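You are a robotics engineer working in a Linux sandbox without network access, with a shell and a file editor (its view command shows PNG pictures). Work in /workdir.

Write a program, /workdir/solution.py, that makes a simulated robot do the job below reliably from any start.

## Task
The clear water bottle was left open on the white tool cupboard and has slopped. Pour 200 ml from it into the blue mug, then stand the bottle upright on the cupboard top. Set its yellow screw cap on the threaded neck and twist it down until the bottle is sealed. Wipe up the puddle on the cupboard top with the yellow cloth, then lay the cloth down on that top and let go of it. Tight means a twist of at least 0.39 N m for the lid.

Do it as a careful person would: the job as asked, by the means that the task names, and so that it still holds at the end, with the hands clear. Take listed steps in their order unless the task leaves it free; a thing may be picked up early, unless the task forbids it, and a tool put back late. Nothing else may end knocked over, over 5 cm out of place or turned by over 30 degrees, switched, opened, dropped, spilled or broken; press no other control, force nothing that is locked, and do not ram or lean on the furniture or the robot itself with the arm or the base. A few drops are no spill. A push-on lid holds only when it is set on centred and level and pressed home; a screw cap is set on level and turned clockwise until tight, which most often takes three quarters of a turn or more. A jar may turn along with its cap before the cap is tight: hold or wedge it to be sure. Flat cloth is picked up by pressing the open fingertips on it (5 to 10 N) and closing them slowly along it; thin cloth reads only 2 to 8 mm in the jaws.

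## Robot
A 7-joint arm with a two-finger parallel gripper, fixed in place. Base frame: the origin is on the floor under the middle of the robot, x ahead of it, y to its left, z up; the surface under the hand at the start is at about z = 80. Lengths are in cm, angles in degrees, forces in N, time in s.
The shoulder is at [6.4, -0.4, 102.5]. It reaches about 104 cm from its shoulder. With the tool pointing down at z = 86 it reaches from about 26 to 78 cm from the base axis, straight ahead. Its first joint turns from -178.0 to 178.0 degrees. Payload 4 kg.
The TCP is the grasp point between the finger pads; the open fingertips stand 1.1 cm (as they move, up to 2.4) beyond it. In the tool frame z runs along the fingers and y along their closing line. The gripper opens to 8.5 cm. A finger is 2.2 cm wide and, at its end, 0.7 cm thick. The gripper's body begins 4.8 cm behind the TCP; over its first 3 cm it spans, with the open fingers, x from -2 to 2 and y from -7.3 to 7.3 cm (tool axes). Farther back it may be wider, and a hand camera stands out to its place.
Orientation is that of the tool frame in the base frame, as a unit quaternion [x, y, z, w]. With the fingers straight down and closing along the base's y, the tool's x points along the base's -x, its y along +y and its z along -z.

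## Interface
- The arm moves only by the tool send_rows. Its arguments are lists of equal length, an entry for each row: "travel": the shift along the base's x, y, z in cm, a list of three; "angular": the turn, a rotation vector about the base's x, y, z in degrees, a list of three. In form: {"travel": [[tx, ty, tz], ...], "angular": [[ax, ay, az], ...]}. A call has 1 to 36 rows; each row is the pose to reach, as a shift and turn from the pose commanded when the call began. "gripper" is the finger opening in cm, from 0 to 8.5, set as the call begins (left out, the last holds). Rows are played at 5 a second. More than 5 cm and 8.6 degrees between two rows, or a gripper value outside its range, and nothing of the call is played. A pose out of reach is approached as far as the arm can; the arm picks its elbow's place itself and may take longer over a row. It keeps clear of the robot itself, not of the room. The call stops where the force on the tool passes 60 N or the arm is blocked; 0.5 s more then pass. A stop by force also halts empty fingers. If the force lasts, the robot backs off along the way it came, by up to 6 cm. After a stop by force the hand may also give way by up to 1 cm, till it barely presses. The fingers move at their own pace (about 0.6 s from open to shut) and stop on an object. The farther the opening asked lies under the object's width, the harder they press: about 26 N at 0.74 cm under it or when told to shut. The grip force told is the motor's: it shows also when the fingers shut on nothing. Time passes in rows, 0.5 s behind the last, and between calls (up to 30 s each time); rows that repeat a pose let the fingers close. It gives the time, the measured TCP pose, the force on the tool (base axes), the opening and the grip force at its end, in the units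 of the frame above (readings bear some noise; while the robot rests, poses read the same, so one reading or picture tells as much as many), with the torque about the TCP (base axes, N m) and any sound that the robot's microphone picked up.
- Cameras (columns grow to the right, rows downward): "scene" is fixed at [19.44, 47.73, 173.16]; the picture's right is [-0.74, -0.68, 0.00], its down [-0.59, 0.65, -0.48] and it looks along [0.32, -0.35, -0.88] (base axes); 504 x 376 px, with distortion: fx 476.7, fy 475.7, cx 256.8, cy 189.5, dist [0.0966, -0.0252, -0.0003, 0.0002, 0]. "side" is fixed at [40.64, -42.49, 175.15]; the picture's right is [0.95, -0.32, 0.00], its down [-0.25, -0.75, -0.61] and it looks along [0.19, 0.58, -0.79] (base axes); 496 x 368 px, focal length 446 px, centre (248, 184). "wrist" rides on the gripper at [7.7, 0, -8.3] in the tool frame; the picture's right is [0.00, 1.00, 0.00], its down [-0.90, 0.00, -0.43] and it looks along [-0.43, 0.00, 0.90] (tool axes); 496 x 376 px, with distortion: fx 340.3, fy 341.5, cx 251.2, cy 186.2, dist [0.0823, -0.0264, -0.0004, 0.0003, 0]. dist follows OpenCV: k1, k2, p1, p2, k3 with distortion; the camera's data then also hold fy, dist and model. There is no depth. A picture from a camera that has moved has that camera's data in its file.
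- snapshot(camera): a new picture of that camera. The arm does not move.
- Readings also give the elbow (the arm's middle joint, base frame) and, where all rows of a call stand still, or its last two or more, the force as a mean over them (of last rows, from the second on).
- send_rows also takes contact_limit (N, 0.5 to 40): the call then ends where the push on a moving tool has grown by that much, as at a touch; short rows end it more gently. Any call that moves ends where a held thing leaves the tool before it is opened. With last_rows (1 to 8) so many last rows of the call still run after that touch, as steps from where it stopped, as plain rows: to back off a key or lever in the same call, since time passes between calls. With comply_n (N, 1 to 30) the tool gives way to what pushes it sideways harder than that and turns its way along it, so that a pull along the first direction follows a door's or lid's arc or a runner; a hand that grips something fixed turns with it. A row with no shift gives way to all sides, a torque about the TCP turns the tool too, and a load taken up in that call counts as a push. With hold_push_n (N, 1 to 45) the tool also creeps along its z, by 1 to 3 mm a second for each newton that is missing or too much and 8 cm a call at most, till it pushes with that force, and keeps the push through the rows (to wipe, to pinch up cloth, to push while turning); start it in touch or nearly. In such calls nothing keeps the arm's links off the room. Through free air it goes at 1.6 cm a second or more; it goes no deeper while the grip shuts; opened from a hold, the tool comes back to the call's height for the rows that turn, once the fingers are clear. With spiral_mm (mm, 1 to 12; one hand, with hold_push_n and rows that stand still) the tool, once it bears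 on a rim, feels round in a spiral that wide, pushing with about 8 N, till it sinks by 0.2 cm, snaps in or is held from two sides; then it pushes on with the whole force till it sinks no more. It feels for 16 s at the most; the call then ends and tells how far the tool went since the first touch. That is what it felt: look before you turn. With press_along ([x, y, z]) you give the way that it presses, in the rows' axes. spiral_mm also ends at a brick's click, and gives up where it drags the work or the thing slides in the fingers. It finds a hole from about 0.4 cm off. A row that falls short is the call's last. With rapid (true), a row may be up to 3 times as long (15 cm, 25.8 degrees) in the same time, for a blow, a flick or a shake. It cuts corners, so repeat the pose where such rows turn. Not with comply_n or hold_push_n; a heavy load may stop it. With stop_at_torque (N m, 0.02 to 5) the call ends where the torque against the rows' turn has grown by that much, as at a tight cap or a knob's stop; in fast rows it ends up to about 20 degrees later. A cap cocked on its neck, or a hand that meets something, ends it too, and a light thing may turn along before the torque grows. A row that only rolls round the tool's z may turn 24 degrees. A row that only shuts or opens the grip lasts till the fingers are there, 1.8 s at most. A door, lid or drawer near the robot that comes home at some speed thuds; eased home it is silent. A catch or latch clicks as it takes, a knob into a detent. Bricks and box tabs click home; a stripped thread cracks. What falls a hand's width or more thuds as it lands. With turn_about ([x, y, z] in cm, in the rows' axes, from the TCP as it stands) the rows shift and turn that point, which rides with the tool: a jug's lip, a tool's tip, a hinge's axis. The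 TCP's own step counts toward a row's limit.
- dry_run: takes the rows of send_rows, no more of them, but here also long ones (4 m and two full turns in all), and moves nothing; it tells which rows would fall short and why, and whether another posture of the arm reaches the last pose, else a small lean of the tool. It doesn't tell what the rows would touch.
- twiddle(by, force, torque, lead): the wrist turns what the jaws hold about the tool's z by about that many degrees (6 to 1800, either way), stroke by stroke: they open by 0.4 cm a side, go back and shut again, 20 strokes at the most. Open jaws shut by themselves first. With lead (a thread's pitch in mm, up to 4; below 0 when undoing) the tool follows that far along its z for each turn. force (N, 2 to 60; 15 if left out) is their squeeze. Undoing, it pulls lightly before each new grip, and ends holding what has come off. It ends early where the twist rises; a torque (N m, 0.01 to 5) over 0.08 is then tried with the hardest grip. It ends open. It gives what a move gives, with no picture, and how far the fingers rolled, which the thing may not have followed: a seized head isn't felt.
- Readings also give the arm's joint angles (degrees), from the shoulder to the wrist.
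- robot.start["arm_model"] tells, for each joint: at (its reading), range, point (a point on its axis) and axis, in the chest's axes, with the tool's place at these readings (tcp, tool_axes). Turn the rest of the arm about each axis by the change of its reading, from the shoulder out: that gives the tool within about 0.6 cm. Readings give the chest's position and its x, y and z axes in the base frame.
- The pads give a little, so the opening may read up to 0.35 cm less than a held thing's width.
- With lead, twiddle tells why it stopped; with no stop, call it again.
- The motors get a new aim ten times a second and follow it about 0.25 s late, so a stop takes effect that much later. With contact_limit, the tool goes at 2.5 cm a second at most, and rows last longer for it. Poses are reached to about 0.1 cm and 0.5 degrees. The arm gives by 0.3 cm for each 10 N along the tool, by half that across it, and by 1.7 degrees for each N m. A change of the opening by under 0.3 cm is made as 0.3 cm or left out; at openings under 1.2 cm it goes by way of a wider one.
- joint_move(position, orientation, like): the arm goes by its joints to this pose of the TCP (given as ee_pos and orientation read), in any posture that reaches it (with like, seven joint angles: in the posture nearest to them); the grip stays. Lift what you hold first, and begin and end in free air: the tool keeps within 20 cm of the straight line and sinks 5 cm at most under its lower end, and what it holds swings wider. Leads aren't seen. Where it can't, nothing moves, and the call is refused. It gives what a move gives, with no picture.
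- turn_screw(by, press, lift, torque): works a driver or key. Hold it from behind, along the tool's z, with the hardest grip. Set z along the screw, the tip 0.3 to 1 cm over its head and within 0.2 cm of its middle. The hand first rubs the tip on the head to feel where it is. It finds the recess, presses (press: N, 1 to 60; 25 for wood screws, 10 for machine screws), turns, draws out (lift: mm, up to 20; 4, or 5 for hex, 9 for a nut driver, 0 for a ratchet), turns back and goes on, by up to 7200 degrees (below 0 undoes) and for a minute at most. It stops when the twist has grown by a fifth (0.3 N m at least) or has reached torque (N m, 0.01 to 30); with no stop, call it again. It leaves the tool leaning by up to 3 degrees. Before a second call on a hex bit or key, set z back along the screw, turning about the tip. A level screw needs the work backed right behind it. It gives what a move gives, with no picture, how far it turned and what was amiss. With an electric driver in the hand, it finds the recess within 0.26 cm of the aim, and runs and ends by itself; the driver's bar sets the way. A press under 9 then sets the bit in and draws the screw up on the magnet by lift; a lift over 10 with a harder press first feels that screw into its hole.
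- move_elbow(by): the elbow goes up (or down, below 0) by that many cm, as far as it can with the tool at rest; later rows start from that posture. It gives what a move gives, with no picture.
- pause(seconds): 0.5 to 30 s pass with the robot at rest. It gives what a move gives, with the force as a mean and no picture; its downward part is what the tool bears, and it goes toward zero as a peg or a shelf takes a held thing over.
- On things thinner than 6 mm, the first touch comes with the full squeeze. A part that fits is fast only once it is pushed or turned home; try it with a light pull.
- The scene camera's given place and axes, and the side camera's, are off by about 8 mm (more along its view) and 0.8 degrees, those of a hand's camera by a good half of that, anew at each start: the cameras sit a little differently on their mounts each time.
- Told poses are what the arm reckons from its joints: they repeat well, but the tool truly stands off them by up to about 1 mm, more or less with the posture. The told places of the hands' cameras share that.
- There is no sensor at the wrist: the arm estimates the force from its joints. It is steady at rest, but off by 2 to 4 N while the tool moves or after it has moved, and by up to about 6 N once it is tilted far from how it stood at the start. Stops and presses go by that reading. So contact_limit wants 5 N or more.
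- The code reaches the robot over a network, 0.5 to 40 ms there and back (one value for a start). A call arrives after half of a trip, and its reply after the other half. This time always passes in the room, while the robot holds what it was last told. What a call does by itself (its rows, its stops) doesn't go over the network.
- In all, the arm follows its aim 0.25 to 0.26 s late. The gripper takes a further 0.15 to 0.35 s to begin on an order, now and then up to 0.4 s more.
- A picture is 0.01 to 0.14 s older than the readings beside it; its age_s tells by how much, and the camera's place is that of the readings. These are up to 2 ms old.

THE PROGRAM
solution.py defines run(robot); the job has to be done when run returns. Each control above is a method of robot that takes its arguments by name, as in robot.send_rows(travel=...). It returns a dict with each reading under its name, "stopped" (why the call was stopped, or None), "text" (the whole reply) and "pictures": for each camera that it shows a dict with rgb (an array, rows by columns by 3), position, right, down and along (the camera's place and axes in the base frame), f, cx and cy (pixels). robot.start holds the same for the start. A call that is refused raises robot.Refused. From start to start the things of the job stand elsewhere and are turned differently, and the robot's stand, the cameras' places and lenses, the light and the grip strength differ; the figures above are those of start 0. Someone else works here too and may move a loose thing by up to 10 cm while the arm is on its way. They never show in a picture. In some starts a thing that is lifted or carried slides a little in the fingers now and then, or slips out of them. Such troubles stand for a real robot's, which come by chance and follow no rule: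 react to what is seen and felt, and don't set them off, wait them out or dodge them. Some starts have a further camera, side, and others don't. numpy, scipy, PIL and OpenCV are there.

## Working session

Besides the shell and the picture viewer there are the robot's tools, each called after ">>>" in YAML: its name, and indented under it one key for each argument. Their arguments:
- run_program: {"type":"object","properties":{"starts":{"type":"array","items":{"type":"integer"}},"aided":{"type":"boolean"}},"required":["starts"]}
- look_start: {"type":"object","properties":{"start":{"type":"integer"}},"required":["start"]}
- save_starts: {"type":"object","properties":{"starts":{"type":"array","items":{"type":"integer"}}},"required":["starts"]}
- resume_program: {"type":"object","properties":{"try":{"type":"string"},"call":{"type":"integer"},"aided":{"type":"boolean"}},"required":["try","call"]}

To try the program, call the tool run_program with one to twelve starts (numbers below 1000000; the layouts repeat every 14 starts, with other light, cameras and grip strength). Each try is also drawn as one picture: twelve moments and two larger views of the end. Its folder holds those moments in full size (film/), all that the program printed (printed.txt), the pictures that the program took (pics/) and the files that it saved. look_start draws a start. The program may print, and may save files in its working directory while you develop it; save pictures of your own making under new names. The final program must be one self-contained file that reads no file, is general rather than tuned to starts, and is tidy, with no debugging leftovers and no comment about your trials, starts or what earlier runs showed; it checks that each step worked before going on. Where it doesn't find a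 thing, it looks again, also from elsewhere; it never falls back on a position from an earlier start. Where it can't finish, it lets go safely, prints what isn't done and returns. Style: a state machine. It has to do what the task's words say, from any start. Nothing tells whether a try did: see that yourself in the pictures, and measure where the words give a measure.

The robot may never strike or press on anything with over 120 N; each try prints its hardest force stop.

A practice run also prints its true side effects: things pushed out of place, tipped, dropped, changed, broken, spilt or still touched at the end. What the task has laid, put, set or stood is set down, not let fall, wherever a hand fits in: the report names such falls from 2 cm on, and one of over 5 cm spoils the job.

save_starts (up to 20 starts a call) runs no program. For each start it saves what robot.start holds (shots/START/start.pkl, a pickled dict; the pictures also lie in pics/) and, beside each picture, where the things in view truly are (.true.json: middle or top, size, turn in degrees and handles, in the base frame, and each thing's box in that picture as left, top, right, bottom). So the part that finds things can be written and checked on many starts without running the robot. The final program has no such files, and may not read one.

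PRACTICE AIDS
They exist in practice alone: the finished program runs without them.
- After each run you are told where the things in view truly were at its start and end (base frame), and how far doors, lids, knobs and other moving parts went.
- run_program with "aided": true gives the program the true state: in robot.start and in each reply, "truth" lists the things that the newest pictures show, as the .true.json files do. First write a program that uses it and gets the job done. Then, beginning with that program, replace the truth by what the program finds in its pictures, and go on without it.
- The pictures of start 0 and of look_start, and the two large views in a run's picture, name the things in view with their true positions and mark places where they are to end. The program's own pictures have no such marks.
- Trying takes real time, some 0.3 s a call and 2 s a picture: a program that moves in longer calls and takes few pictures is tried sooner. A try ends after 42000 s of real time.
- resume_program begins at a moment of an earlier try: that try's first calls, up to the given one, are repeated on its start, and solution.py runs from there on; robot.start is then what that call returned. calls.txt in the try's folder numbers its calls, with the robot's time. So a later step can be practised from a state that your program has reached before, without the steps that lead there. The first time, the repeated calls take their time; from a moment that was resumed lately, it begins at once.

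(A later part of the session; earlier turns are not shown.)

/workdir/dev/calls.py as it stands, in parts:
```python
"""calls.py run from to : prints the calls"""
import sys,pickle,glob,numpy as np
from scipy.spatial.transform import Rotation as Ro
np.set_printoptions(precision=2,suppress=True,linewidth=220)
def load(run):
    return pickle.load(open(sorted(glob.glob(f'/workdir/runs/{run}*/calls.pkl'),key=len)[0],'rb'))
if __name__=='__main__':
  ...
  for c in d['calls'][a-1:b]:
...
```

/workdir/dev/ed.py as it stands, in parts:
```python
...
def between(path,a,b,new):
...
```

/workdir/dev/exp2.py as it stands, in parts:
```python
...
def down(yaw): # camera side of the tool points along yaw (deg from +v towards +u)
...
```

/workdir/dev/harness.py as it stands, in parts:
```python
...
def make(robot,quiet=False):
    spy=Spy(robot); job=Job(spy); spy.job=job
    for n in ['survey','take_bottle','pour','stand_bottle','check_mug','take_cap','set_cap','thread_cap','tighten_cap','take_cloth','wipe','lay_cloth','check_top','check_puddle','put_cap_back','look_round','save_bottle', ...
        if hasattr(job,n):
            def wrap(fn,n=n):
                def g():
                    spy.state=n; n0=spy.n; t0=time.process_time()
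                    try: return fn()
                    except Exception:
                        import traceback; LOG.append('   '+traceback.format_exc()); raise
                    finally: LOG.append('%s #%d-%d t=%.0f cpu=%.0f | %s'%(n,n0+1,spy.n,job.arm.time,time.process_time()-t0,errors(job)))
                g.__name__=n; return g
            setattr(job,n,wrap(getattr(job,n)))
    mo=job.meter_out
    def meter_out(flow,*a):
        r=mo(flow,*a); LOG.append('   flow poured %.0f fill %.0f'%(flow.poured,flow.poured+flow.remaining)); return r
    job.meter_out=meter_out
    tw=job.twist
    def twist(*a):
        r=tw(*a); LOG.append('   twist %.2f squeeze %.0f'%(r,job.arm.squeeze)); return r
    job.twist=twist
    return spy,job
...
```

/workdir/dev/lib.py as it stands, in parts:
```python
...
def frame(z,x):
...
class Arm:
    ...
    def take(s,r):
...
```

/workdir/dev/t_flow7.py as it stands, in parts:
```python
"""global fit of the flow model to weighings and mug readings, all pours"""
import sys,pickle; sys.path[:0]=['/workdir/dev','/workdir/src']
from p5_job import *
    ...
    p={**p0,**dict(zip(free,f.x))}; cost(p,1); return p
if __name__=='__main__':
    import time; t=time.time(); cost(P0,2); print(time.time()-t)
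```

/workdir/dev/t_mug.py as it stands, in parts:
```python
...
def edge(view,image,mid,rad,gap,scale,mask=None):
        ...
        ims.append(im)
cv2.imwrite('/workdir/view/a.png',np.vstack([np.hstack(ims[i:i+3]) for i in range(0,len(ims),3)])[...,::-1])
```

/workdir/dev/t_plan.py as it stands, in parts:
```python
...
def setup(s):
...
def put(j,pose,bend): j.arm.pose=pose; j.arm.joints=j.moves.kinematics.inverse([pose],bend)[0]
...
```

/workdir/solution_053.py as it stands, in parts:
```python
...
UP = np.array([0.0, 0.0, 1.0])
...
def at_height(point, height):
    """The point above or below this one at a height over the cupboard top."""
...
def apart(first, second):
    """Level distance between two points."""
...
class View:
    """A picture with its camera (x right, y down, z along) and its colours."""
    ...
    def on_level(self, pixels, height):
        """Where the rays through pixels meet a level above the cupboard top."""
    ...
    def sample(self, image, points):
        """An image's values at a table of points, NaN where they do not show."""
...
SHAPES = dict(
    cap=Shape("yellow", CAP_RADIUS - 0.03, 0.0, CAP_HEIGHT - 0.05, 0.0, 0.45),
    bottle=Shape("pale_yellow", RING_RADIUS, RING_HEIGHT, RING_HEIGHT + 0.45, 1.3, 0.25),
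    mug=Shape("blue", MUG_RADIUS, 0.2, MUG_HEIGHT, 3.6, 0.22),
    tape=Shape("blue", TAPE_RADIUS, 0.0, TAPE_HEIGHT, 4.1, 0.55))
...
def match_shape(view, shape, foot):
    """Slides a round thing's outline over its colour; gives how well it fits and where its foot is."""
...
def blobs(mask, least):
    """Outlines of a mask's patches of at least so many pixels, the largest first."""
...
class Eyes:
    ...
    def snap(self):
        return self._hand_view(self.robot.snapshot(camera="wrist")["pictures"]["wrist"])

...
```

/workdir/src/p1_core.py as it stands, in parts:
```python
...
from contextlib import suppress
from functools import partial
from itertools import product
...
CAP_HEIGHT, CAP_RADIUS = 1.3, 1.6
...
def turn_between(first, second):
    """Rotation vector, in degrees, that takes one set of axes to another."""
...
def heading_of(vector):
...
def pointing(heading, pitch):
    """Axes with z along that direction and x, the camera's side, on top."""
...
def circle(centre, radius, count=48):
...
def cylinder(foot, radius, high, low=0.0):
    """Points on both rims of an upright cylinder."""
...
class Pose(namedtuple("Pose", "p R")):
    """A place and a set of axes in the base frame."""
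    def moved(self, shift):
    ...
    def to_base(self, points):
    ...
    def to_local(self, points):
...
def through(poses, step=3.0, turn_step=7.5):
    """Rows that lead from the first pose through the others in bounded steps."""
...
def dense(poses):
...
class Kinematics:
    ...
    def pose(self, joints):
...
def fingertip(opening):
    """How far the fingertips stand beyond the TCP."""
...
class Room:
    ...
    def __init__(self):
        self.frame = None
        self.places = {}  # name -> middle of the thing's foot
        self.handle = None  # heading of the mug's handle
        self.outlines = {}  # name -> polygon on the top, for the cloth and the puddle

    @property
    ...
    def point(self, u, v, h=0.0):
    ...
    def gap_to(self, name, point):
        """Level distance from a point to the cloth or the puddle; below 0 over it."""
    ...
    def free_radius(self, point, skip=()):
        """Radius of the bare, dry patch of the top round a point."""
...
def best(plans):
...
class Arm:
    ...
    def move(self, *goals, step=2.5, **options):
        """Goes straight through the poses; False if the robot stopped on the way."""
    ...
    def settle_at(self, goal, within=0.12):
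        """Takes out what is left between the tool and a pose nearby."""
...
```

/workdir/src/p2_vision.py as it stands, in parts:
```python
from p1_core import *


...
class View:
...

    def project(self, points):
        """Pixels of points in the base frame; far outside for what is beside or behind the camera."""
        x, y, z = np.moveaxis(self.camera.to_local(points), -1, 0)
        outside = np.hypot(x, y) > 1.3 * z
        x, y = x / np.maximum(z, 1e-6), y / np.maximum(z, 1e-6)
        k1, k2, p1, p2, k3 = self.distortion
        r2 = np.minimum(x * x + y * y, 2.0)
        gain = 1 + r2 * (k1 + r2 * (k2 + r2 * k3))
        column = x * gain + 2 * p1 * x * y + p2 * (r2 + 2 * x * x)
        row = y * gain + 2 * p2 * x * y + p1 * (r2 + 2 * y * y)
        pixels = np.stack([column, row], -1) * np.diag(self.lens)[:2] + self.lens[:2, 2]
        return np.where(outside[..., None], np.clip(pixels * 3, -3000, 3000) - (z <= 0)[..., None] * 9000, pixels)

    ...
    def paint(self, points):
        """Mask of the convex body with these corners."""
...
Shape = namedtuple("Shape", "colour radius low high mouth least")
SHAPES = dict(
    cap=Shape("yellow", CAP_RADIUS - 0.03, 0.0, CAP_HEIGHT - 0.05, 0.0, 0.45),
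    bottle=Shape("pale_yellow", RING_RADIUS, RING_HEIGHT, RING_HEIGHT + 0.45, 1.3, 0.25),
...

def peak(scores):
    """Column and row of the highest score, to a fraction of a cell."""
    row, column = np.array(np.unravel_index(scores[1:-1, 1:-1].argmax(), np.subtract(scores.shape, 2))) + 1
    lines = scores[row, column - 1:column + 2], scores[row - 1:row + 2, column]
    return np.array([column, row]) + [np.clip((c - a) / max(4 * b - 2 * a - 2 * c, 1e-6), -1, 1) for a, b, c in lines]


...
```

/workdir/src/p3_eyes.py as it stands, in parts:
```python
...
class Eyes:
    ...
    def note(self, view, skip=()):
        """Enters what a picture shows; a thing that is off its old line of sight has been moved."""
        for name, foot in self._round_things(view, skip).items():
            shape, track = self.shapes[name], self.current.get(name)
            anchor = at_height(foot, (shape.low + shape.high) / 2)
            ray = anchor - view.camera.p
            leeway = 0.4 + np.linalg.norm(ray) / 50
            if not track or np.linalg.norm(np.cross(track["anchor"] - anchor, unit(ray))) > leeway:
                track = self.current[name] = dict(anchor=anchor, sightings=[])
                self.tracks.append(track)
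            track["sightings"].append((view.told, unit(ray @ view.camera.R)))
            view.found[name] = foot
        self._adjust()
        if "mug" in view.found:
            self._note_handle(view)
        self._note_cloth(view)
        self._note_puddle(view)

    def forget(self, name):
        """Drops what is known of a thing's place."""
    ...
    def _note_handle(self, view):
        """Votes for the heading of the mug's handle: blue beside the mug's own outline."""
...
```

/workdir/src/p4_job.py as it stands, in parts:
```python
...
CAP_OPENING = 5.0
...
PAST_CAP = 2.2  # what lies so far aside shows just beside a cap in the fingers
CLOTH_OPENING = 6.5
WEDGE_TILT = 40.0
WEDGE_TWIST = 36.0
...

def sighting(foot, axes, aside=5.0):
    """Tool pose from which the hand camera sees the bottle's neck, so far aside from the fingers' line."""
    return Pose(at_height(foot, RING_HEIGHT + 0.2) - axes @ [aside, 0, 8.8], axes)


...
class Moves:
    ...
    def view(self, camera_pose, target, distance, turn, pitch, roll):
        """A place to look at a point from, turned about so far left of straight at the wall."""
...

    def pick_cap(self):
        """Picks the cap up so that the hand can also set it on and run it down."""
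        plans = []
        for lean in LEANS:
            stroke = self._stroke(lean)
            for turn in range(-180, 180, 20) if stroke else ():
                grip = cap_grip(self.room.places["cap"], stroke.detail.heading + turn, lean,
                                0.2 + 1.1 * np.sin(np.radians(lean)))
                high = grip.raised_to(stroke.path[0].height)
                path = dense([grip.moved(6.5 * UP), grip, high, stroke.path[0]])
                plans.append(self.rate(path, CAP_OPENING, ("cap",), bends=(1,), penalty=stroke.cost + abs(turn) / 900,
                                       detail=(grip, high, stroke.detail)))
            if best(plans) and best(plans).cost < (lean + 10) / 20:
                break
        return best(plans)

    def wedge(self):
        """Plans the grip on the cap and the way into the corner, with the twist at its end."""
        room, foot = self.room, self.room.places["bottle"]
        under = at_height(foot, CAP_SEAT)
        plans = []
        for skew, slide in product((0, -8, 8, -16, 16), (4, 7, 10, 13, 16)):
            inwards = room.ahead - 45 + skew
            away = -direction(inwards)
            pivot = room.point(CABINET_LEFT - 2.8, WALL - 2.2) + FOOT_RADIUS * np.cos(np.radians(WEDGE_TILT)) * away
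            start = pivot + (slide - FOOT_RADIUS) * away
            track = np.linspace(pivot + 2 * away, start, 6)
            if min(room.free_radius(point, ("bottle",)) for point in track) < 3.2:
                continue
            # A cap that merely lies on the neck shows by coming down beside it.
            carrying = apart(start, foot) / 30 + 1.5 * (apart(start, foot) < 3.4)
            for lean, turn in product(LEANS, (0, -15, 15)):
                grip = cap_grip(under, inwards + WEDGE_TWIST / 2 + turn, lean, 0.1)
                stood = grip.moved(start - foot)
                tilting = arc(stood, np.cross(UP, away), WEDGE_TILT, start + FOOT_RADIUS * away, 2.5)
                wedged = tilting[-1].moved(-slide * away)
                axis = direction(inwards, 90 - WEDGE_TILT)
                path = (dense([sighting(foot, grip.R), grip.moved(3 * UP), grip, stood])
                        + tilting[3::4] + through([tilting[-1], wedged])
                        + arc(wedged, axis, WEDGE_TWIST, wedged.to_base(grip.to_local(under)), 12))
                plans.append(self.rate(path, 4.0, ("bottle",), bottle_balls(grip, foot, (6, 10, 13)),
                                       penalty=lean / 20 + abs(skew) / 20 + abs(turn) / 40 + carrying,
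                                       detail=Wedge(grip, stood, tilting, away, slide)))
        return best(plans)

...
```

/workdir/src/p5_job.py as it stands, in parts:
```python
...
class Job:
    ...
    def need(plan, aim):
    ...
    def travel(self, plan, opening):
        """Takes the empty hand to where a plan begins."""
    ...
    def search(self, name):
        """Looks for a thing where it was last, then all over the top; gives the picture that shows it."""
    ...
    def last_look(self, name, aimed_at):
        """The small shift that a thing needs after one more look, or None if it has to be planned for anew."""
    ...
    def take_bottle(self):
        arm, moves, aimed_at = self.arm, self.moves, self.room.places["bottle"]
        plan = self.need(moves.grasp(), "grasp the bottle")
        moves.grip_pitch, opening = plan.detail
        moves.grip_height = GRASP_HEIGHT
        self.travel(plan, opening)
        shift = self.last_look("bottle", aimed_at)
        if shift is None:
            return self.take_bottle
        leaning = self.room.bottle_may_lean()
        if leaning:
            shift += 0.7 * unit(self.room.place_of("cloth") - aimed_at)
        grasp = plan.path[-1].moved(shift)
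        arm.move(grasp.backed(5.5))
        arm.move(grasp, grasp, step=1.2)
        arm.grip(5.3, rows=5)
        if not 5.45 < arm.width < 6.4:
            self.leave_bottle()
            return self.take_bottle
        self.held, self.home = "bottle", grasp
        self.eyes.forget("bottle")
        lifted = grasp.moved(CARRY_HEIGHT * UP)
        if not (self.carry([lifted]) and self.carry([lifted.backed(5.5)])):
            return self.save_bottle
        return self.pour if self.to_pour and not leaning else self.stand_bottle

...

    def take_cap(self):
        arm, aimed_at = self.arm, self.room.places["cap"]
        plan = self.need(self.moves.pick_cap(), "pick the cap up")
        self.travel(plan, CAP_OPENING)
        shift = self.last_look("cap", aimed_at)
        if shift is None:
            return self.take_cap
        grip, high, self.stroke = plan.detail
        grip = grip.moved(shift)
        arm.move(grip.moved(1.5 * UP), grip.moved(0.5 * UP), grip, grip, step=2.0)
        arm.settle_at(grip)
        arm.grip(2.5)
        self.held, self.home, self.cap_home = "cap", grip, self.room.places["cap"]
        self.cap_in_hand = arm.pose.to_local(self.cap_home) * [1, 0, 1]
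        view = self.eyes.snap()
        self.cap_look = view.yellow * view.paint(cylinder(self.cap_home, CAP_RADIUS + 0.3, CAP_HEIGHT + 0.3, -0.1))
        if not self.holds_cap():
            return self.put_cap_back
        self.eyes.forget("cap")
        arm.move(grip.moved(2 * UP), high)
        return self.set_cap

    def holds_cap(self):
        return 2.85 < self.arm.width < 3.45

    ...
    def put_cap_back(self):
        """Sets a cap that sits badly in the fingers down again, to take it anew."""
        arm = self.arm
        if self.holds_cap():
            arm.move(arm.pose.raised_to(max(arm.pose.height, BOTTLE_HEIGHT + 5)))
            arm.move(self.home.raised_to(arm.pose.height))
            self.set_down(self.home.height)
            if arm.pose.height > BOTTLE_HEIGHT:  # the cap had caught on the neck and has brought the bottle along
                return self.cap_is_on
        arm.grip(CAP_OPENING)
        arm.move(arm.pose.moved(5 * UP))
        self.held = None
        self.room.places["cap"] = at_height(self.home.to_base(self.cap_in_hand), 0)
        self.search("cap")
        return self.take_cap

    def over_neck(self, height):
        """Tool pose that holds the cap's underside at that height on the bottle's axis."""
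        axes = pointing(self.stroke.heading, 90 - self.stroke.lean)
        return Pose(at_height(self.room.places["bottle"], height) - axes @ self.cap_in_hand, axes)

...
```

```bash
cd /workdir; cat solution.py | head -5; ls runs | tail -3; diff -r src src_bak5 -x __pycache__ && echo same; python3 dev/calls.py 055_start1034 109 143 | cut -c1-170
```

```text
import sys
sys.path.insert(0,'/workdir/dev')
from exp_drop import run
053_start1034
054_start1034
055_start1034
same
109 drop joint r0  t170.3 p[55.19 20.33 94.99] F[-1.2 -0.5  1.1] T[-0.19 -0.16  0.02] w8.52 g0
110 drop joint r0  t174.3 p[62.35 13.71 89.3 ] F[-1.6  0.5 -0.4] T[-0.16 -0.09 -0.09] w8.52 g0
111 drop send_ r2 grip=5.0 t175.7 p[62.33 13.71 89.3 ] F[-1.37  0.58 -0.17] T[-0.29 -0.21 -0.03] w5.04 g0
112 drop snaps r0 came=wrist
113 drop send_ r5  t177.2 p[62.29 13.66 82.78] F[-1.  -1.1  0.4] T[ 0.06 -0.23  0.12] w5.04 g0
114 drop send_ r4 grip=2.5 t179.4 p[62.3  13.66 82.81] F[-0.36 -0.7   0.05] T[-0.03 -0.06  0.11] w3.12 g19
115 drop snaps r0 came=wrist
116 drop send_ r2  t180.4 p[62.34 13.68 84.79] F[ 0.  -0.2 -1. ] T[0.04 0.   0.01] w3.12 g19
117 drop send_ r6  t182.1 p[62.31 13.67 98.35] F[-0.1 -0.7 -0.7] T[0.08 0.09 0.  ] w3.12 g19
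118 drop send_ r4 grip=3.5 t183.4 p[ 62.3   13.62 107.23] F[-0.7 -0.5 -1.1] T[ 0.03 -0.17  0.15] w3.56 g0
119 drop send_ r1  t184.1 p[ 62.28  13.62 107.36] F[-1.  -0.9 -0.3] T[ 0.03 -0.2   0.02] w3.56 g0
120 drop pause r0 seco=1.5 t186.1 p[ 62.27  13.62 107.35] F[-0.98 -0.83 -0.23] T[ 0.02 -0.18  0.02] w3.56 g0
121 drop joint r0  t190.6 p[ 46.72  14.96 111.04] F[ 0.1  0.1 -0.9] T[-0.07 -0.08 -0.09] w3.56 g0
122 drop send_ r2 grip=8.5 t192.1 p[ 46.75  14.92 111.05] F[ 0.4   0.21 -0.82] T[-0.08 -0.1   0.02] w8.52 g0
123 drop snaps r0 came=wrist
124 drop joint r0  t195.1 p[ 53.54   9.88 102.56] F[-0.3 -0.4 -1.2] T[-0.27 -0.13  0.08] w8.52 g0
125 drop snaps r0 came=wrist
126 drop joint r0  t198.1 p[59.84  9.81 92.06] F[ 0.2  1.3 -1.1] T[-0.24  0.04 -0.04] w8.52 g0
127 drop snaps r0 came=wrist
128 drop joint r0  t200.0 p[64.45 14.62 89.32] F[-1.  -0.8 -0.7] T[-0.33 -0.24  0.17] w8.52 g0
129 drop send_ r2 grip=5.0 t201.3 p[64.47 14.61 89.35] F[-0.94 -0.94 -1.01] T[-0.29 -0.26  0.14] w5.04 g0
130 drop snaps r0 came=wrist
131 drop send_ r5  t202.9 p[64.46 14.62 82.85] F[-0.6  0.5 -1.2] T[-0.12 -0.09 -0.05] w5.04 g0
132 drop send_ r4 grip=2.5 t204.8 p[64.45 14.62 82.86] F[-0.53  0.43 -1.11] T[-0.15 -0.11 -0.06] w3.12 g19
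133 drop snaps r0 came=wrist
134 drop send_ r3  t206.0 p[61.45 13.54 84.91] F[-0.4  1.1 -0.7] T[-0.23 -0.12 -0.14] w3.12 g19
135 drop send_ r6  t207.8 p[61.39 13.5  98.56] F[-0.3 -0.4  0. ] T[-0.27 -0.09 -0.12] w3.12 g19
136 drop send_ r4 grip=3.5 t209.1 p[ 61.14  15.83 105.36] F[1.1 1.5 0.1] T[-0.53  0.06 -0.18] w3.56 g0
137 drop send_ r1  t209.8 p[ 61.05  15.87 105.4 ] F[ 1.4  0.9 -1.3] T[-0.29  0.06 -0.03] w3.56 g0
138 drop pause r0 seco=1.5 t211.8 p[ 61.05  15.86 105.39] F[ 1.41  0.93 -1.27] T[-0.29  0.05 -0.04] w3.56 g0
139 drop joint r0  t215.3 p[ 46.77  14.87 111.01] F[-0.5 -0.3 -0.6] T[-0.24 -0.23 -0.1 ] w3.56 g0
140 drop send_ r2 grip=8.5 t217.2 p[ 46.73  14.91 111.03] F[-0.64  0.45 -0.94] T[-0.23 -0.21 -0.13] w8.52 g0
141 drop snaps r0 came=wrist
142 drop snaps r0 came=scene
143 drop snaps r0 came=side
```

View /workdir/runs/055_start1034/film.png

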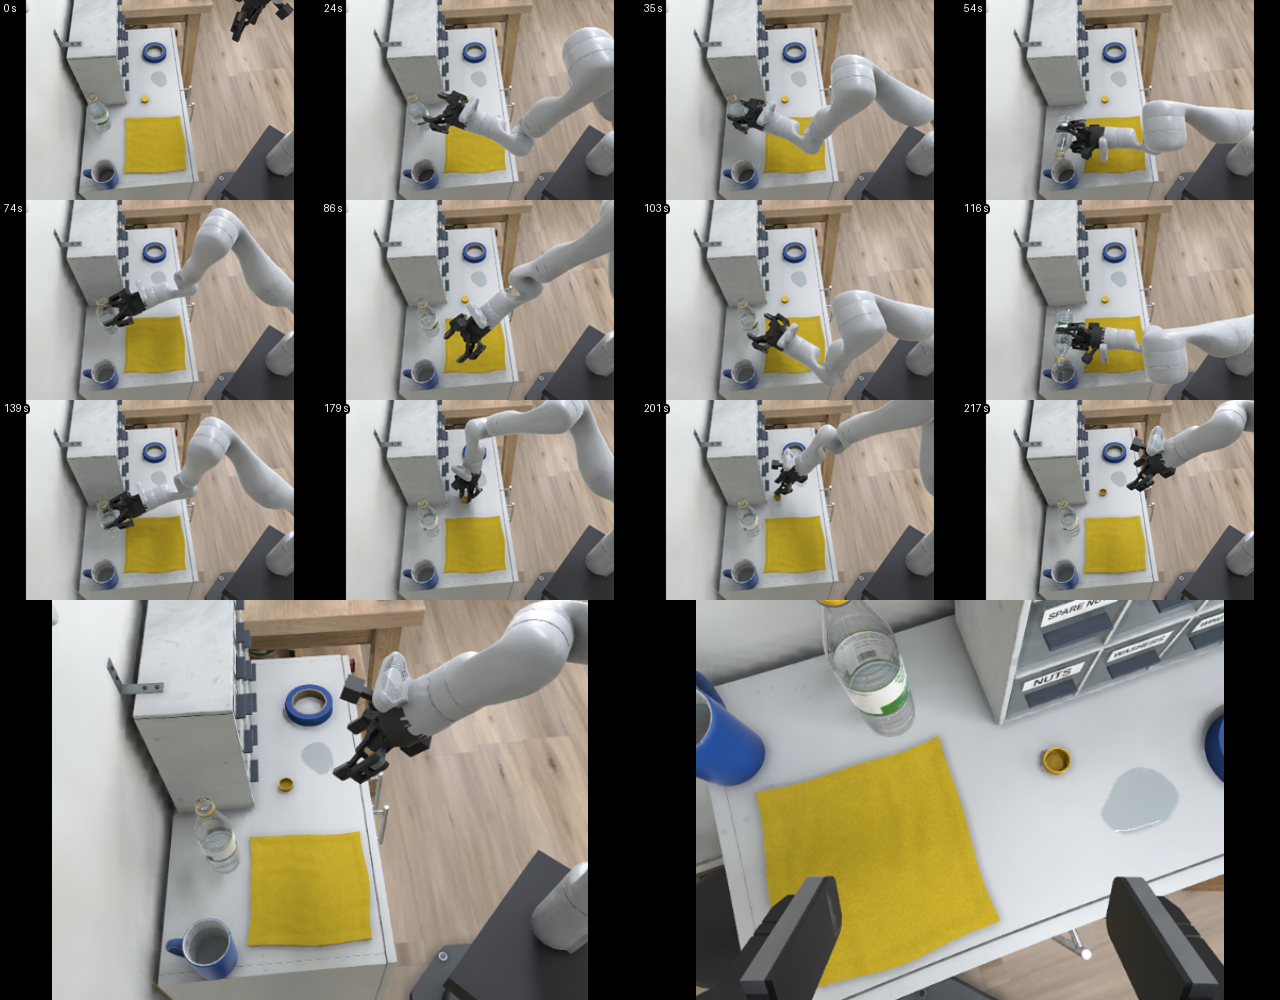

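```bash
cd /workdir; cp solution_053.py solution.py; cat > dev/t_capup.py <<'E'
import sys,glob,json,pickle; sys.path[:0]=['/workdir/dev','/workdir/src']
from p5_job import *; from calls import load
def crops():
    out=[]
    def add(name,pic,guess,up):
        v=View(pic); fit,foot=match_shape(v,SHAPES['cap'],guess)
        for _ in range(2):
            if fit>0.45: fit,foot=match_shape(v,SHAPES['cap'],foot)
        if fit>0.45 and apart(foot,guess)<2: out.append((name,v,foot,up))
    for f in sorted(glob.glob('/workdir/runs/0[45]*/calls.pkl')):
        run=f.split('/')[-2]
        if run[:3] not in('042','049','052','054','055'): continue
        cs=load(run)['calls']; done=0
        for c in cs:
            if c['state'] in('set_cap',): break
            t=c['truth'].get('lid')
            if c['call']=='snapshot' and c['args']['camera']=='wrist' and c['ee'][2]>4.5 and (run[:3]!='055' or c['n']>108):
                later=[d['truth'].get('lid') for d in cs[c['n']-1:] if d['truth'].get('lid')]
                if later: add('%s#%d'%(run[4:],c['n']),c['pic'],at_height(later[0]['centre'],0),later[0].get('tilt',0)<90)
    for n in (140,143,234,237,397,400,556,559):
        p='/workdir/runs/053_start1034/pics/%d_wrist'%n; pic=json.load(open(p+'.json')); pic['rgb']=cv2.imread(p+'.png')[...,::-1]
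        v=View(pic); o=[b for b in blobs(v.yellow>.5,100) if np.ptp(b,axis=0).max()<90]
        if o: add('1034#%d'%n,pic,at_height(v.on_level(o[0].mean(0),.7)[0],0),False)
    return out
if __name__=='__main__':
    C=crops(); pickle.dump(C,open('/tmp/caps.pkl','wb')); ims=[]
    for name,v,foot,up in C:
        g=np.linspace(-2.4,2.4,72); a=v.camera.R[:,0]; b=np.cross(a,UP); pts=at_height(foot,1.3)+g[None,:,None]*a+g[:,None,None]*b
        im=np.uint8(np.clip(np.nan_to_num(np.stack([v.sample(v.rgb[...,k],pts) for k in (2,1,0)],-1)),0,255)).copy()
        cv2.putText(im,'%.0f%s'%(np.linalg.norm(v.camera.p-foot),'' if up else ' D'),(1,10),0,.35,(0,0,255)); ims.append(im)
    while len(ims)%16: ims.append(0*ims[0])
    cv2.imwrite('/workdir/view/a.png',np.vstack([np.hstack(ims[i:i+16]) for i in range(0,len(ims),16)])); print(len(C))
E
python3 dev/t_capup.py
```

```text
111
```

View /workdir/view/a.png

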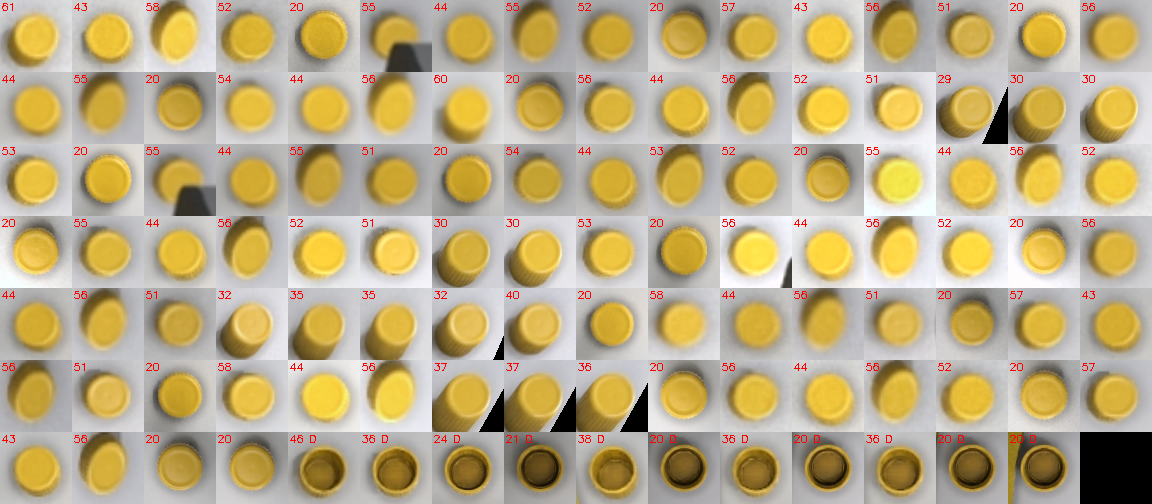

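```bash
cd /workdir; cat > /tmp/t.py <<'E'
import sys,pickle; sys.path[:0]=['/workdir/dev','/workdir/src']
from p5_job import *
C=pickle.load(open('/tmp/caps.pkl','rb')); R={True:[],False:[]}
for name,v,foot,up in C:
    top=at_height(foot,CAP_HEIGHT)
    L=v.sample(v.light,np.array([circle(top,r) for r in np.arange(0.3,1.25,0.1)])); rim=v.sample(v.light,circle(top,1.42)[None])
    R[up].append((np.linalg.norm(v.camera.p-foot),np.nanpercentile(L,90)-np.nanpercentile(L,10),np.nanmedian(rim)-np.nanpercentile(L,20),np.nanmedian(rim)-np.nanmean(L)))
for k,r in R.items():
    r=np.array(r); print(k,len(r))
    for sel in (r[:,0]<26,r[:,0]>=26): print('  ',sel.sum(),r[sel,1:].min(0).round(2),r[sel,1:].max(0).round(2))
E
python3 /tmp/t.py; cat dev/t_plan.py dev/ed.py
```

```text
True 100
   18 [ 0.06 -0.02 -0.08] [0.17 0.05 0.02]
   82 [ 0.02 -0.15 -0.11] [0.96 0.1  0.08]
False 11
   6 [0.47 0.53 0.4 ] [1.03 0.87 0.59]
   5 [0.38 0.45 0.33] [0.5  0.59 0.42]
import sys,time; sys.path[:0]=['/workdir/dev','/workdir/src']
from p5_job import *; from sheet import load,truth
np.set_printoptions(precision=0,suppress=True,linewidth=200)
class Fake:
    class Refused(Exception): pass
def setup(s):
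    r=Fake(); r.start=load(s); t=truth(s); j=Job(r); top=t['tool cupboard top']; room=j.room
    room.frame=Pose(np.array(top['top']),rotation(UP,top['yaw']))
    room.places=dict(bottle=at_height(t['water bottle']['centre'],0),mug=at_height(np.array(t['mug']['centre'])-1.9*direction(t['mug']['yaw']),0),cap=room.point(-4,-4.6),tape=room.point(22.1,-10.6))
    room.handle=t['mug']['yaw']; room.outlines=dict(cloth=np.array(t['microfibre cloth']['corners']),puddle=circle(room.point(7,-10.8),3.8))
    return j
def put(j,pose,bend): j.arm.pose=pose; j.arm.joints=j.moves.kinematics.inverse([pose],bend)[0]
def chain(j):
    room=j.room; m=j.moves; A=room.ahead; t0=time.time(); L=lambda p:room.frame.to_local(p)[:2]; W=lambda a:(a-A+180)%360-180; o=''
    def route(p,op):
        n=len(m.planner.joint_route(j.arm.joints,p.joints,op)); return ' r%d'%n
    try:
        p=m.view(j.eyes.pose_for,room.point(-23,11,9),42,-40,60,-90); put(j,p.path[0],np.sign(p.joints[5]))
        o+='grasp'; g=m.grasp(); m.grip_pitch,op=g.detail; gr=g.path[-1]
        o+=' %.1f h%d p%d o%.1f'%(g.cost,W(heading_of(gr.R[:,2])),m.grip_pitch,op)+route(g,8.5)
        put(j,gr.backed(5.5).moved(1.8*UP),np.sign(g.joints[5])); j.arm.width=5.8; room.places.pop('bottle')
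        o+=' | pour'; p=m.pour(); way,h,side=p.detail; o+=' %.1f h%d s%d v%d'%(p.cost,W(h),side,len(way))
        o+=' | stand'; put(j,m.pour_pose(h,side,0),j.arm.bend); p=m.stand(); room.places['bottle']=at_height(p.path[0].p,0)
        o+=' %.1f %s h%d'%(p.cost,L(p.path[0].p),W(heading_of(p.path[0].R[:,2]))); put(j,p.path[-1],j.arm.bend)
        for turn in (10,-35):
            p=m.view(j.eyes.pose_for,at_height(room.places['mug'],7),24,turn,54,0); o+=route(p,8.5); put(j,p.path[0],np.sign(p.joints[5]))
        o+=' | cap'; p=m.pick_cap(); gr,hi,(h,lean,span)=p.detail; o+=' %.1f pick%d h%d l%d sp%d'%(p.cost,W(heading_of(gr.R[:,0])),W(h),lean,span)+route(p,8.5); room.places.pop('cap')
        put(j,p.path[-1],1)
        o+=' | wedge'; p=m.wedge(); w=p.detail; o+=' %.1f sk%d sl%d l%d t%d c%.0f'%(p.cost,round(W(heading_of(-w.away))+45),w.slide,round(np.degrees(np.arccos(-w.grip.R[2,2]))),round(heading_of(w.grip.R[:,0])-heading_of(-w.away)-18),apart(w.grip.p,w.stood.p))+route(p,4.6)
        room.places['bottle']=at_height(room.places['bottle']+w.stood.p-w.grip.p,0)
        o+=' | cloth'; p=m.pinch(); o+=' %.1f'%p.cost; put(j,p.path[0],1); p=m.wipe(); o+=' wipe %.1f l%d'%(p.cost,round(np.degrees(np.arccos(-p.detail[0].R[2,2]))))
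    except (AttributeError,Stuck) as e: o+=' FAIL '+str(e)[:30]
    return o+' %.0fs'%(time.time()-t0)
if __name__=='__main__':
  for s in map(int,sys.argv[1:]): print(s,chain(setup(s)),flush=True)
def sub(path,old,new,count=1):
    path='/workdir/'+path; s=open(path).read(); assert old in s,(path,old[:60]); open(path,'w').write(s.replace(old,new,count))
def between(path,a,b,new):
    path='/workdir/'+path; s=open(path).read(); i=s.index(a); j=s.index(b,i) if b else len(s); open(path,'w').write(s[:i]+new+s[j:])
```

```bash
cd /workdir; cat > /tmp/t.py <<'E'
import sys,pickle; sys.path[:0]=['/workdir/dev','/workdir/src']
from p5_job import *
C=pickle.load(open('/tmp/caps.pkl','rb')); R={True:[],False:[]}; ims=[]
for name,v,foot,up in C:
    cap=v.paint(cylinder(foot,1.4,1.2))>.9; cloth=(cv2.erode(v.yellow,np.ones((7,7)))>.8)&(v.paint(cylinder(foot,3,1.2))==0)
    if cloth.sum()<2000: continue
    s=cv2.GaussianBlur(v.rgb,(0,0),1.0); h=np.log(s[...,0]/s[...,1]); m=np.median(h[cloth])
    R[up].append((m,np.percentile(h[cloth],99)-m,np.percentile(h[cap],15)-m,np.median(h[cap])-m))
    if not up or len(R[up])%12==0: ims.append(cv2.resize(np.uint8(np.clip((h-m)*1500+60,0,255)*(v.yellow>.5)),(372,282)))
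for k,r in R.items():
    r=np.array(r); print(k,len(r)); print(np.percentile(r,[0,10,50,90,100],axis=0).round(3))
ims=ims[:12]
while len(ims)%4: ims.append(0*ims[0])
cv2.imwrite('/workdir/view/a.png',np.vstack([np.hstack(ims[i:i+4]) for i in range(0,len(ims),4)]))
E
python3 /tmp/t.py
```

```text
True 93
[[ 0.151  0.004 -0.104 -0.095]
 [ 0.154  0.005 -0.032 -0.006]
 [ 0.159  0.008  0.006  0.033]
 [ 0.164  0.021  0.026  0.044]
 [ 0.251  0.109  0.037  0.046]]
False 11
[[0.164 0.007 0.03  0.092]
 [0.164 0.007 0.031 0.1  ]
 [0.166 0.008 0.078 0.103]
 [0.173 0.013 0.085 0.115]
 [0.173 0.013 0.094 0.116]]
```

View /workdir/view/a.png

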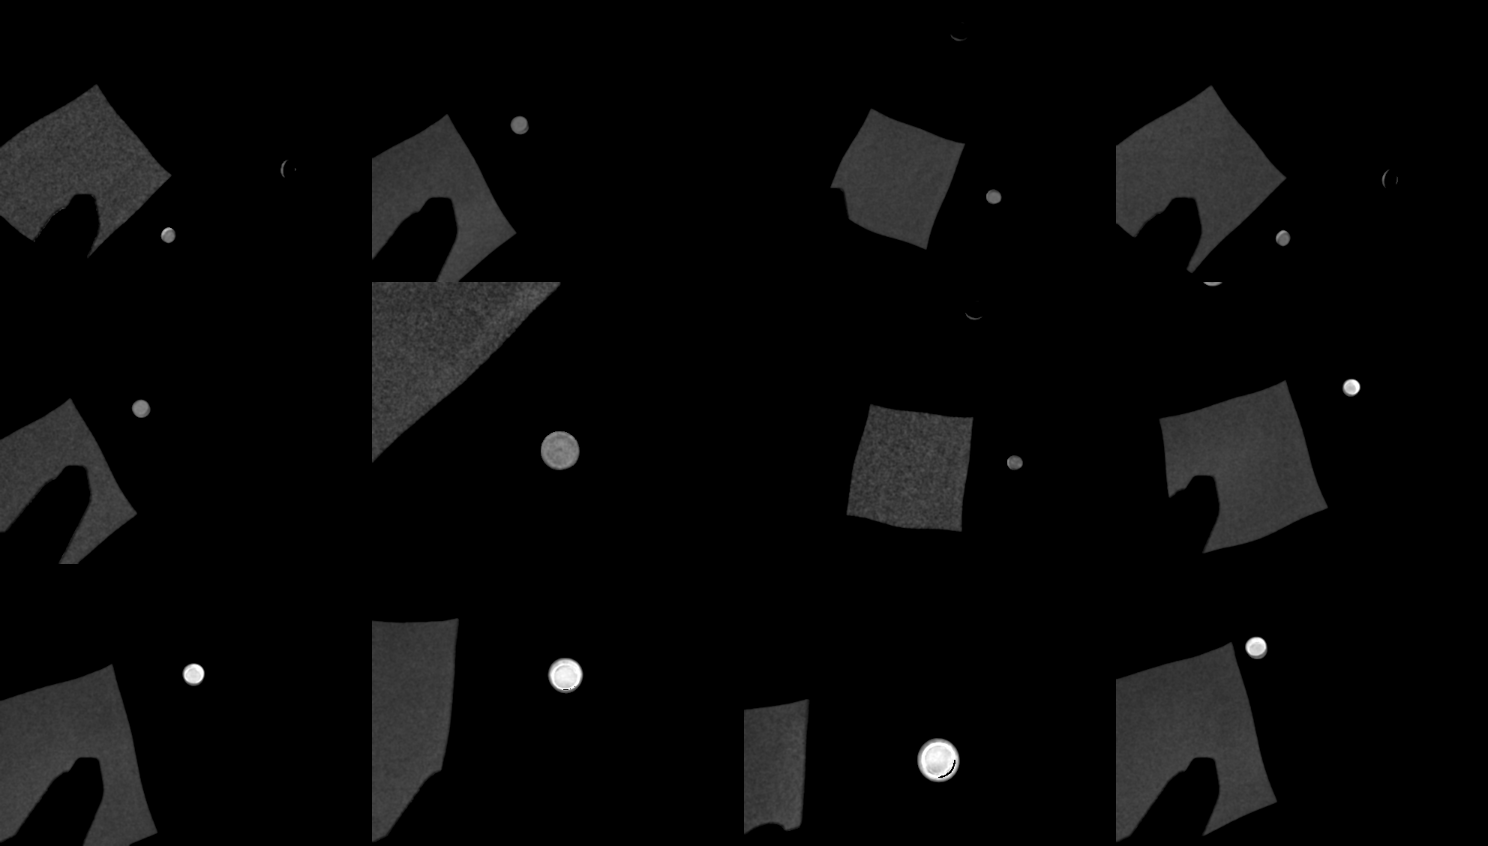

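```bash
cd /workdir; python3 - <<'E'
import sys; sys.path.insert(0,'dev'); from ed import *
sub('src/p1_core.py','''        self.handle = None  # heading of the mug's handle
''','''        self.handle = None  # heading of the mug's handle
        self.cap_lies_open = False  # whether it has fallen with its open side up
''')
sub('src/p2_vision.py','''from p1_core import *
''','''from p1_core import *
''')
sub('src/p1_core.py','from functools import partial','from functools import cached_property, partial')
sub('src/p2_vision.py','''    def project(self, points):''','''    @cached_property
    def amber(self):
        """The yellow without the cloth, which has a very even hue; the cap's is a little off it."""
        _, labels, stats, _ = cv2.connectedComponentsWithStats(np.uint8(self.yellow > 0.1))
        cloth = (labels > 0) & (stats[labels, cv2.CC_STAT_AREA] > 4000)
        if not cloth.any():
            return self.yellow
        hue = cv2.GaussianBlur(np.log(self.rgb[..., 0] / self.rgb[..., 1]), (0, 0), 1.5)
        return self.yellow * np.where(cloth, np.clip(np.abs(hue - np.median(hue[cloth])) / 0.011 - 1, 0, 1), 1)

    def project(self, points):''')
sub('src/p2_vision.py','cap=Shape("yellow",','cap=Shape("amber",')
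sub('src/p2_vision.py','''def peak(scores):''','''def cap_lies_open(view):
    """Whether the cap lies with its open side up, so that its middle is darker than its rim."""
    top = at_height(view.found["cap"], CAP_HEIGHT)
    rim, *hollow = view.sample(view.light, np.array([circle(top, radius) for radius in (1.42, 1.1, 0.8, 0.5)]))
    return np.nanmedian(rim) - np.nanmean(hollow) > 0.2


def peak(scores):''')
sub('src/p3_eyes.py','''            self._note_handle(view)
        self._note_cloth''','''            self._note_handle(view)
        if "cap" in view.found:
            self.room.cap_lies_open = cap_lies_open(view)
        self._note_cloth''')
sub('src/p4_job.py','''def sighting(foot,''','''def corner_grip(middle, heading, pitch, across):
    """Tool pose with the cap's middle just inside the pads' ends, so far across them."""
    axes = pointing(heading, pitch)
    return Pose(middle - axes @ [across, 0, fingertip(2 * CAP_RADIUS) - 0.35], axes)


def turning_over(spot, heading):
    """Three paths: a quarter turn that stands the cap on its edge, the open hand's way back, and a quarter turn
    that lays it down. The cap sits in that corner of the pads which is lowest when it lies flat."""
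    pitches, flat, on_edge, lifted = np.linspace(*QUARTER_TURN, 13), CAP_HEIGHT / 2, CAP_RADIUS + 0.05, 2.8

    def quarter_turn(across, before, after):
        stages = [(before, pitches[0]), *((lifted, pitch) for pitch in pitches), (after, pitches[-1])]
        return [corner_grip(at_height(spot, height), heading, pitch, across) for height, pitch in stages]

    back = [corner_grip(at_height(spot, on_edge), heading, pitch, across)
            for pitch, across in zip(pitches[::-1], np.linspace(*PAD_CORNERS, len(pitches)))]
    return quarter_turn(PAD_CORNERS[0], flat, on_edge), back, quarter_turn(PAD_CORNERS[1], on_edge, flat + 0.2)


def sighting(foot,''')
sub('src/p4_job.py','''CLOTH_OPENING = 6.5
''','''QUARTER_TURN = 40.0, 130.0  # the tool's pitch at its start and at its end
PAD_CORNERS = -0.75, 0.5  # tool x of the cap's middle in the first and in the second of them
CLOTH_OPENING = 6.5
''')
sub('src/p4_job.py','''    def pick_cap(self):''','''    def _cloth_under_cap(self):
        """How much higher the fingers have to stay on the cap, to keep off the cloth."""
        return 0.45 * (self.room.gap_to("cloth", self.room.places["cap"]) < 3.5)

    def pick_cap(self):''')
sub('src/p4_job.py','''                                0.2 + 1.1 * np.sin(np.radians(lean)))''','''                                0.2 + 1.1 * np.sin(np.radians(lean)) + self._cloth_under_cap())''')
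sub('src/p4_job.py','''    def wedge(self):''','''    def turn_over(self):
        """Takes the cap from aslant, and turns it over where the top is free."""
        room, headings = self.room, range(0, 360, 15)
        middle = at_height(room.places["cap"], CAP_HEIGHT / 2 + self._cloth_under_cap())
        rate = partial(self.rate, opening=CAP_OPENING, skip=("cap",))

        def taking(heading):
            grip = corner_grip(middle, heading, QUARTER_TURN[0], PAD_CORNERS[0])
            return rate(dense([grip.moved(-6.5 * grip.R[:, 2]), grip]), detail=grip)

        def turning(spot, heading):
            first, back, second = turning_over(spot, heading)
            return rate([first[0], *first[1:-1:3], first[-1], second[0], second[-1]], detail=(first, back, second),
                        penalty=apart(spot, middle) / 40 + max(0, 7 - room.free_radius(spot, ("cap",))) / 4)

        def both(take, turn):
            grip, (first, back, second) = take.detail, turn.detail
            way = [grip.moved(2 * UP), first[1]]
            return rate([*take.path, *through([grip, *way]), *first[1:], *back, *second], detail=(grip, way, turn.detail),
                        penalty=take.cost + turn.cost + np.linalg.norm(turn_between(grip.R, first[0].R)) / 180)

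        spots = [room.point(u, v) for u, v in product(range(-32, 33, 3), range(-14, 15, 3))]
        spots = sorted((spot for spot in spots if room.free_radius(spot, ("cap",)) > 4), key=partial(apart, middle))
        takes = filter(None, map(taking, headings))
        turns = sorted(filter(None, (turning(*option) for option in product(spots[:12], headings))), key=itemgetter(0))
        return best(both(take, turn) for take, turn in product(takes, turns[:20]))

    def wedge(self):''')
sub('src/p5_job.py','''    def take_cap(self):
        arm, aimed_at = self.arm, self.room.places["cap"]
''','''    def take_cap(self):
        if self.room.cap_lies_open:
            return self.turn_cap_over
        arm, aimed_at = self.arm, self.room.places["cap"]
''')
sub('src/p5_job.py','''        if shift is None:
            return self.take_cap
        grip, high,''','''        if shift is None or self.room.cap_lies_open:
            return self.take_cap
        grip, high,''')
sub('src/p5_job.py','''    def holds_cap(self):''','''    def turn_cap_over(self):
        """Turns a cap that has fallen with its open side up, by way of its edge."""
        arm, aimed_at = self.arm, self.room.places["cap"]
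        plan = self.need(self.moves.turn_over(), "turn the cap over")
        self.travel(plan, CAP_OPENING)
        shift = self.last_look("cap", aimed_at)
        if shift is None or not self.room.cap_lies_open:
            return self.take_cap
        grip, way, (first, back, second) = plan.detail
        grip = grip.moved(shift)
        for reach, turn in (([grip.moved(-1.5 * grip.R[:, 2]), grip], [*way, *first[1:]]), (back, second)):
            arm.move(*reach, reach[-1], step=1.5)
            arm.settle_at(reach[-1])
            arm.grip(2.5)
            if not self.holds_cap():
                break
            arm.move(*turn, turn[-1], step=1.5)
            if not self.holds_cap():
                break
            arm.settle_at(turn[-1])
            arm.grip(4.2)
        return self.look_for_cap

    def look_for_cap(self):
        """Takes the hand away from a cap that it has put down or lost."""
        arm = self.arm
        self.eyes.forget("cap")
        self.room.places["cap"] = at_height(arm.pose.to_base([0, 0, fingertip(arm.width)]), 0)
        arm.grip(CAP_OPENING)
        self.held = None
        arm.move(arm.pose.moved(5 * UP))
        self.search("cap")
        return self.take_cap

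    def holds_cap(self):''')
between('src/p5_job.py','''        arm.grip(CAP_OPENING)
        arm.move(arm.pose.moved(5 * UP))
        self.held = None
        self.room.places["cap"] = at_height(self.home''','''    def over_neck''','''        return self.look_for_cap

''')
sub('dev/harness.py',"'cap_came_off',","'cap_came_off','turn_cap_over','look_for_cap',")
E
cat > dev/t_over.py <<'E'
import sys; sys.path[:0]=['/workdir/dev']
from t_plan import *
for s in map(int,sys.argv[1:]):
    j=setup(s); room=j.room; room.places['bottle']=room.point(-15,10); o=''; t0=time.time()
    put(j,j.moves.view(j.eyes.pose_for,room.point(-4,-4),36,-20,70,0).path[0],1)
    for uv in [(-4,-4.6),(-3,-.5),(-10,2),(-9,8),(-16,-1),(-20,5),(-9,16),(8,-10),(-22,14),(3,-17)]:
        room.places['cap']=room.point(*uv); p=j.moves.turn_over()
        o+=' %s'%('--' if not p else '%.1f'%p.cost)
        if uv==(-4,-4.6) and p: f=p.detail[2][0]; o+='(%s h%d)'%(room.frame.to_local(f[7].p)[:2],(heading_of(f[0].R[:,2])-room.ahead+180)%360-180)
    print(s,o,'%.1fs'%((time.time()-t0)/10),flush=True)
E
ls shots | tr '\n' ' '; python3 dev/t_over.py 0 1 2 3 4 5 6 > /tmp/a.txt & python3 dev/t_over.py 7 8 9 10 11 12 13 > /tmp/b.txt; wait; cat /tmp/a.txt /tmp/b.txt
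```

```text
0 1 10 11 12 13 14 15 16 17 18 19 2 3 4 5 6 7 8 9 0  1.1([-5. -8.] h60) 2.4 2.1 -- 1.5 1.9 -- 1.8 -- 1.5 0.8s
1  1.2([-5. -8.] h60) 2.4 2.1 -- 1.5 2.3 -- 1.8 -- 1.5 0.8s
2  -- -- 2.3 -- 1.2 2.6 -- -- -- 1.0 0.6s
3  1.4([-5. -8.] h60) 4.6 2.3 -- 1.6 2.1 -- 1.9 -- 1.7 0.8s
4  1.6([-5. -8.] h60) 4.7 2.5 -- 1.8 3.8 -- 2.2 -- 1.9 0.8s
5  1.1([-5. -8.] h60) 2.4 2.1 -- 1.5 1.9 -- 1.8 -- 1.5 0.8s
6  1.2([-5. -8.] h60) 2.3 2.1 -- 1.6 3.3 -- 1.9 -- 1.6 0.8s
7  1.4([-5. -8.] h60) 4.7 2.3 -- 1.6 2.7 -- 1.9 -- 1.7 0.8s
8  1.9([ -5. -11.] h-135) 12.2 2.1 -- 1.3 2.5 -- 5.1 -- 0.9 0.7s
9  0.9([-5. -8.] h60) 1.9 1.7 -- 1.3 2.9 -- 1.6 -- 1.2 0.8s
10  1.6([-5. -8.] h60) 4.6 2.5 -- 1.8 2.3 -- 2.2 -- 1.9 0.8s
11  1.6([-5. -8.] h60) 4.6 2.5 -- 1.8 3.7 -- 2.2 -- 1.9 0.8s
12  0.8([-5. -8.] h60) 2.0 1.7 -- 1.1 1.6 -- 1.4 -- 1.2 0.8s
13  1.1([-5. -8.] h60) 2.4 2.1 -- 1.5 2.4 -- 1.8 -- 1.5 0.8s
```

```bash
cd /workdir; cat > /tmp/t.py <<'E'
import sys; sys.path[:0]=['/workdir/dev']
from t_plan import *
for s in (2,8,4):
    j=setup(s); room=j.room; room.places['bottle']=room.point(-15,10); m=j.moves
    print(s,'robot at',room.frame.to_local(m.kinematics.shoulder))
    mid=at_height(room.places['cap'],.65); rate=partial(m.rate,opening=5.,skip=('cap',))
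    o=[]
    for h in range(-180,180,15):
        g=corner_grip(mid,room.ahead+h,40,-.75); ps=[rate(dense([g.moved(-6.5*g.R[:,2]),g]),bends=(b,)) for b in (1,-1)]
        if any(ps): o.append((h,[p and round(float(p.cost),1) for p in ps]))
    print(' take',o)
    for uv in [(-5,-8),(-5,-14),(-8,-11),(-2,-14)]:
        o=[]
        for h in range(-180,180,15):
            f,b,sec=turning_over(room.point(*uv),room.ahead+h); ps=[rate([*f,*sec],bends=(b,)) for b in (1,-1)]
            if any(ps): o.append((h,[p and round(float(p.cost),1) for p in ps]))
        print(' turn',uv,'%.1f'%room.free_radius(room.point(*uv),('cap',)),o)
E
python3 /tmp/t.py
```

```text
2 robot at [-54. -59.  22.]
 take [(-105, [0.2, 0.4]), (-90, [0.1, 0.1]), (-75, [0.1, 0.1]), (-60, [0.5, 0.2]), (-45, [None, 0.4]), (-30, [1.2, 0.3]), (-15, [0.2, 0.1]), (0, [0.1, 0.1]), (15, [0.1, 0.1]), (30, [0.2, 0.3])]
 turn (-5, -8) 7.8 []
 turn (-5, -14) 6.0 [(-135, [0.2, None]), (45, [0.8, None])]
 turn (-8, -11) 4.9 [(-135, [0.7, None]), (45, [0.5, None])]
 turn (-2, -14) 5.8 []
8 robot at [-57. -49.  22.]
 take [(-105, [0.3, 0.4]), (-90, [0.1, 0.1]), (-75, [0.5, 0.1]), (-60, [None, 0.1]), (-45, [None, 0.1]), (-30, [0.7, 0.1]), (-15, [0.2, 0.1]), (0, [0.1, 0.1]), (15, [0.1, 0.2]), (30, [0.1, 0.3])]
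 turn (-5, -8) 7.8 []
 turn (-5, -14) 6.0 [(-135, [0.1, None]), (30, [0.9, None]), (45, [0.9, None])]
 turn (-8, -11) 4.9 [(-135, [0.2, None]), (45, [0.4, None])]
 turn (-2, -14) 5.8 [(30, [2.3, None])]
4 robot at [-34. -44.  22.]
 take [(-105, [0.7, 0.4]), (-90, [0.9, 0.1]), (-75, [None, 0.2]), (0, [None, 0.3]), (15, [0.9, 0.1]), (30, [0.5, 0.1]), (45, [0.4, 0.3]), (60, [0.4, 0.4]), (75, [1.4, 1.6])]
 turn (-5, -8) 7.8 [(-120, [0.6, None]), (-105, [0.8, None]), (60, [0.6, None]), (75, [0.6, None]), (90, [0.9, None])]
 turn (-5, -14) 6.0 [(-135, [0.7, None]), (-120, [0.9, None]), (30, [1.7, None]), (45, [0.8, None]), (60, [0.7, None]), (75, [0.8, None]), (90, [1.2, None])]
 turn (-8, -11) 4.9 [(-135, [0.7, None]), (-120, [0.8, None]), (-105, [1.0, None]), (45, [1.1, None]), (60, [0.7, None]), (75, [0.8, None]), (90, [0.9, None])]
 turn (-2, -14) 5.8 [(-135, [1.0, None]), (-120, [0.8, None]), (30, [2.9, None]), (45, [0.7, None]), (60, [0.7, None]), (75, [0.8, None]), (90, [1.3, None])]
```

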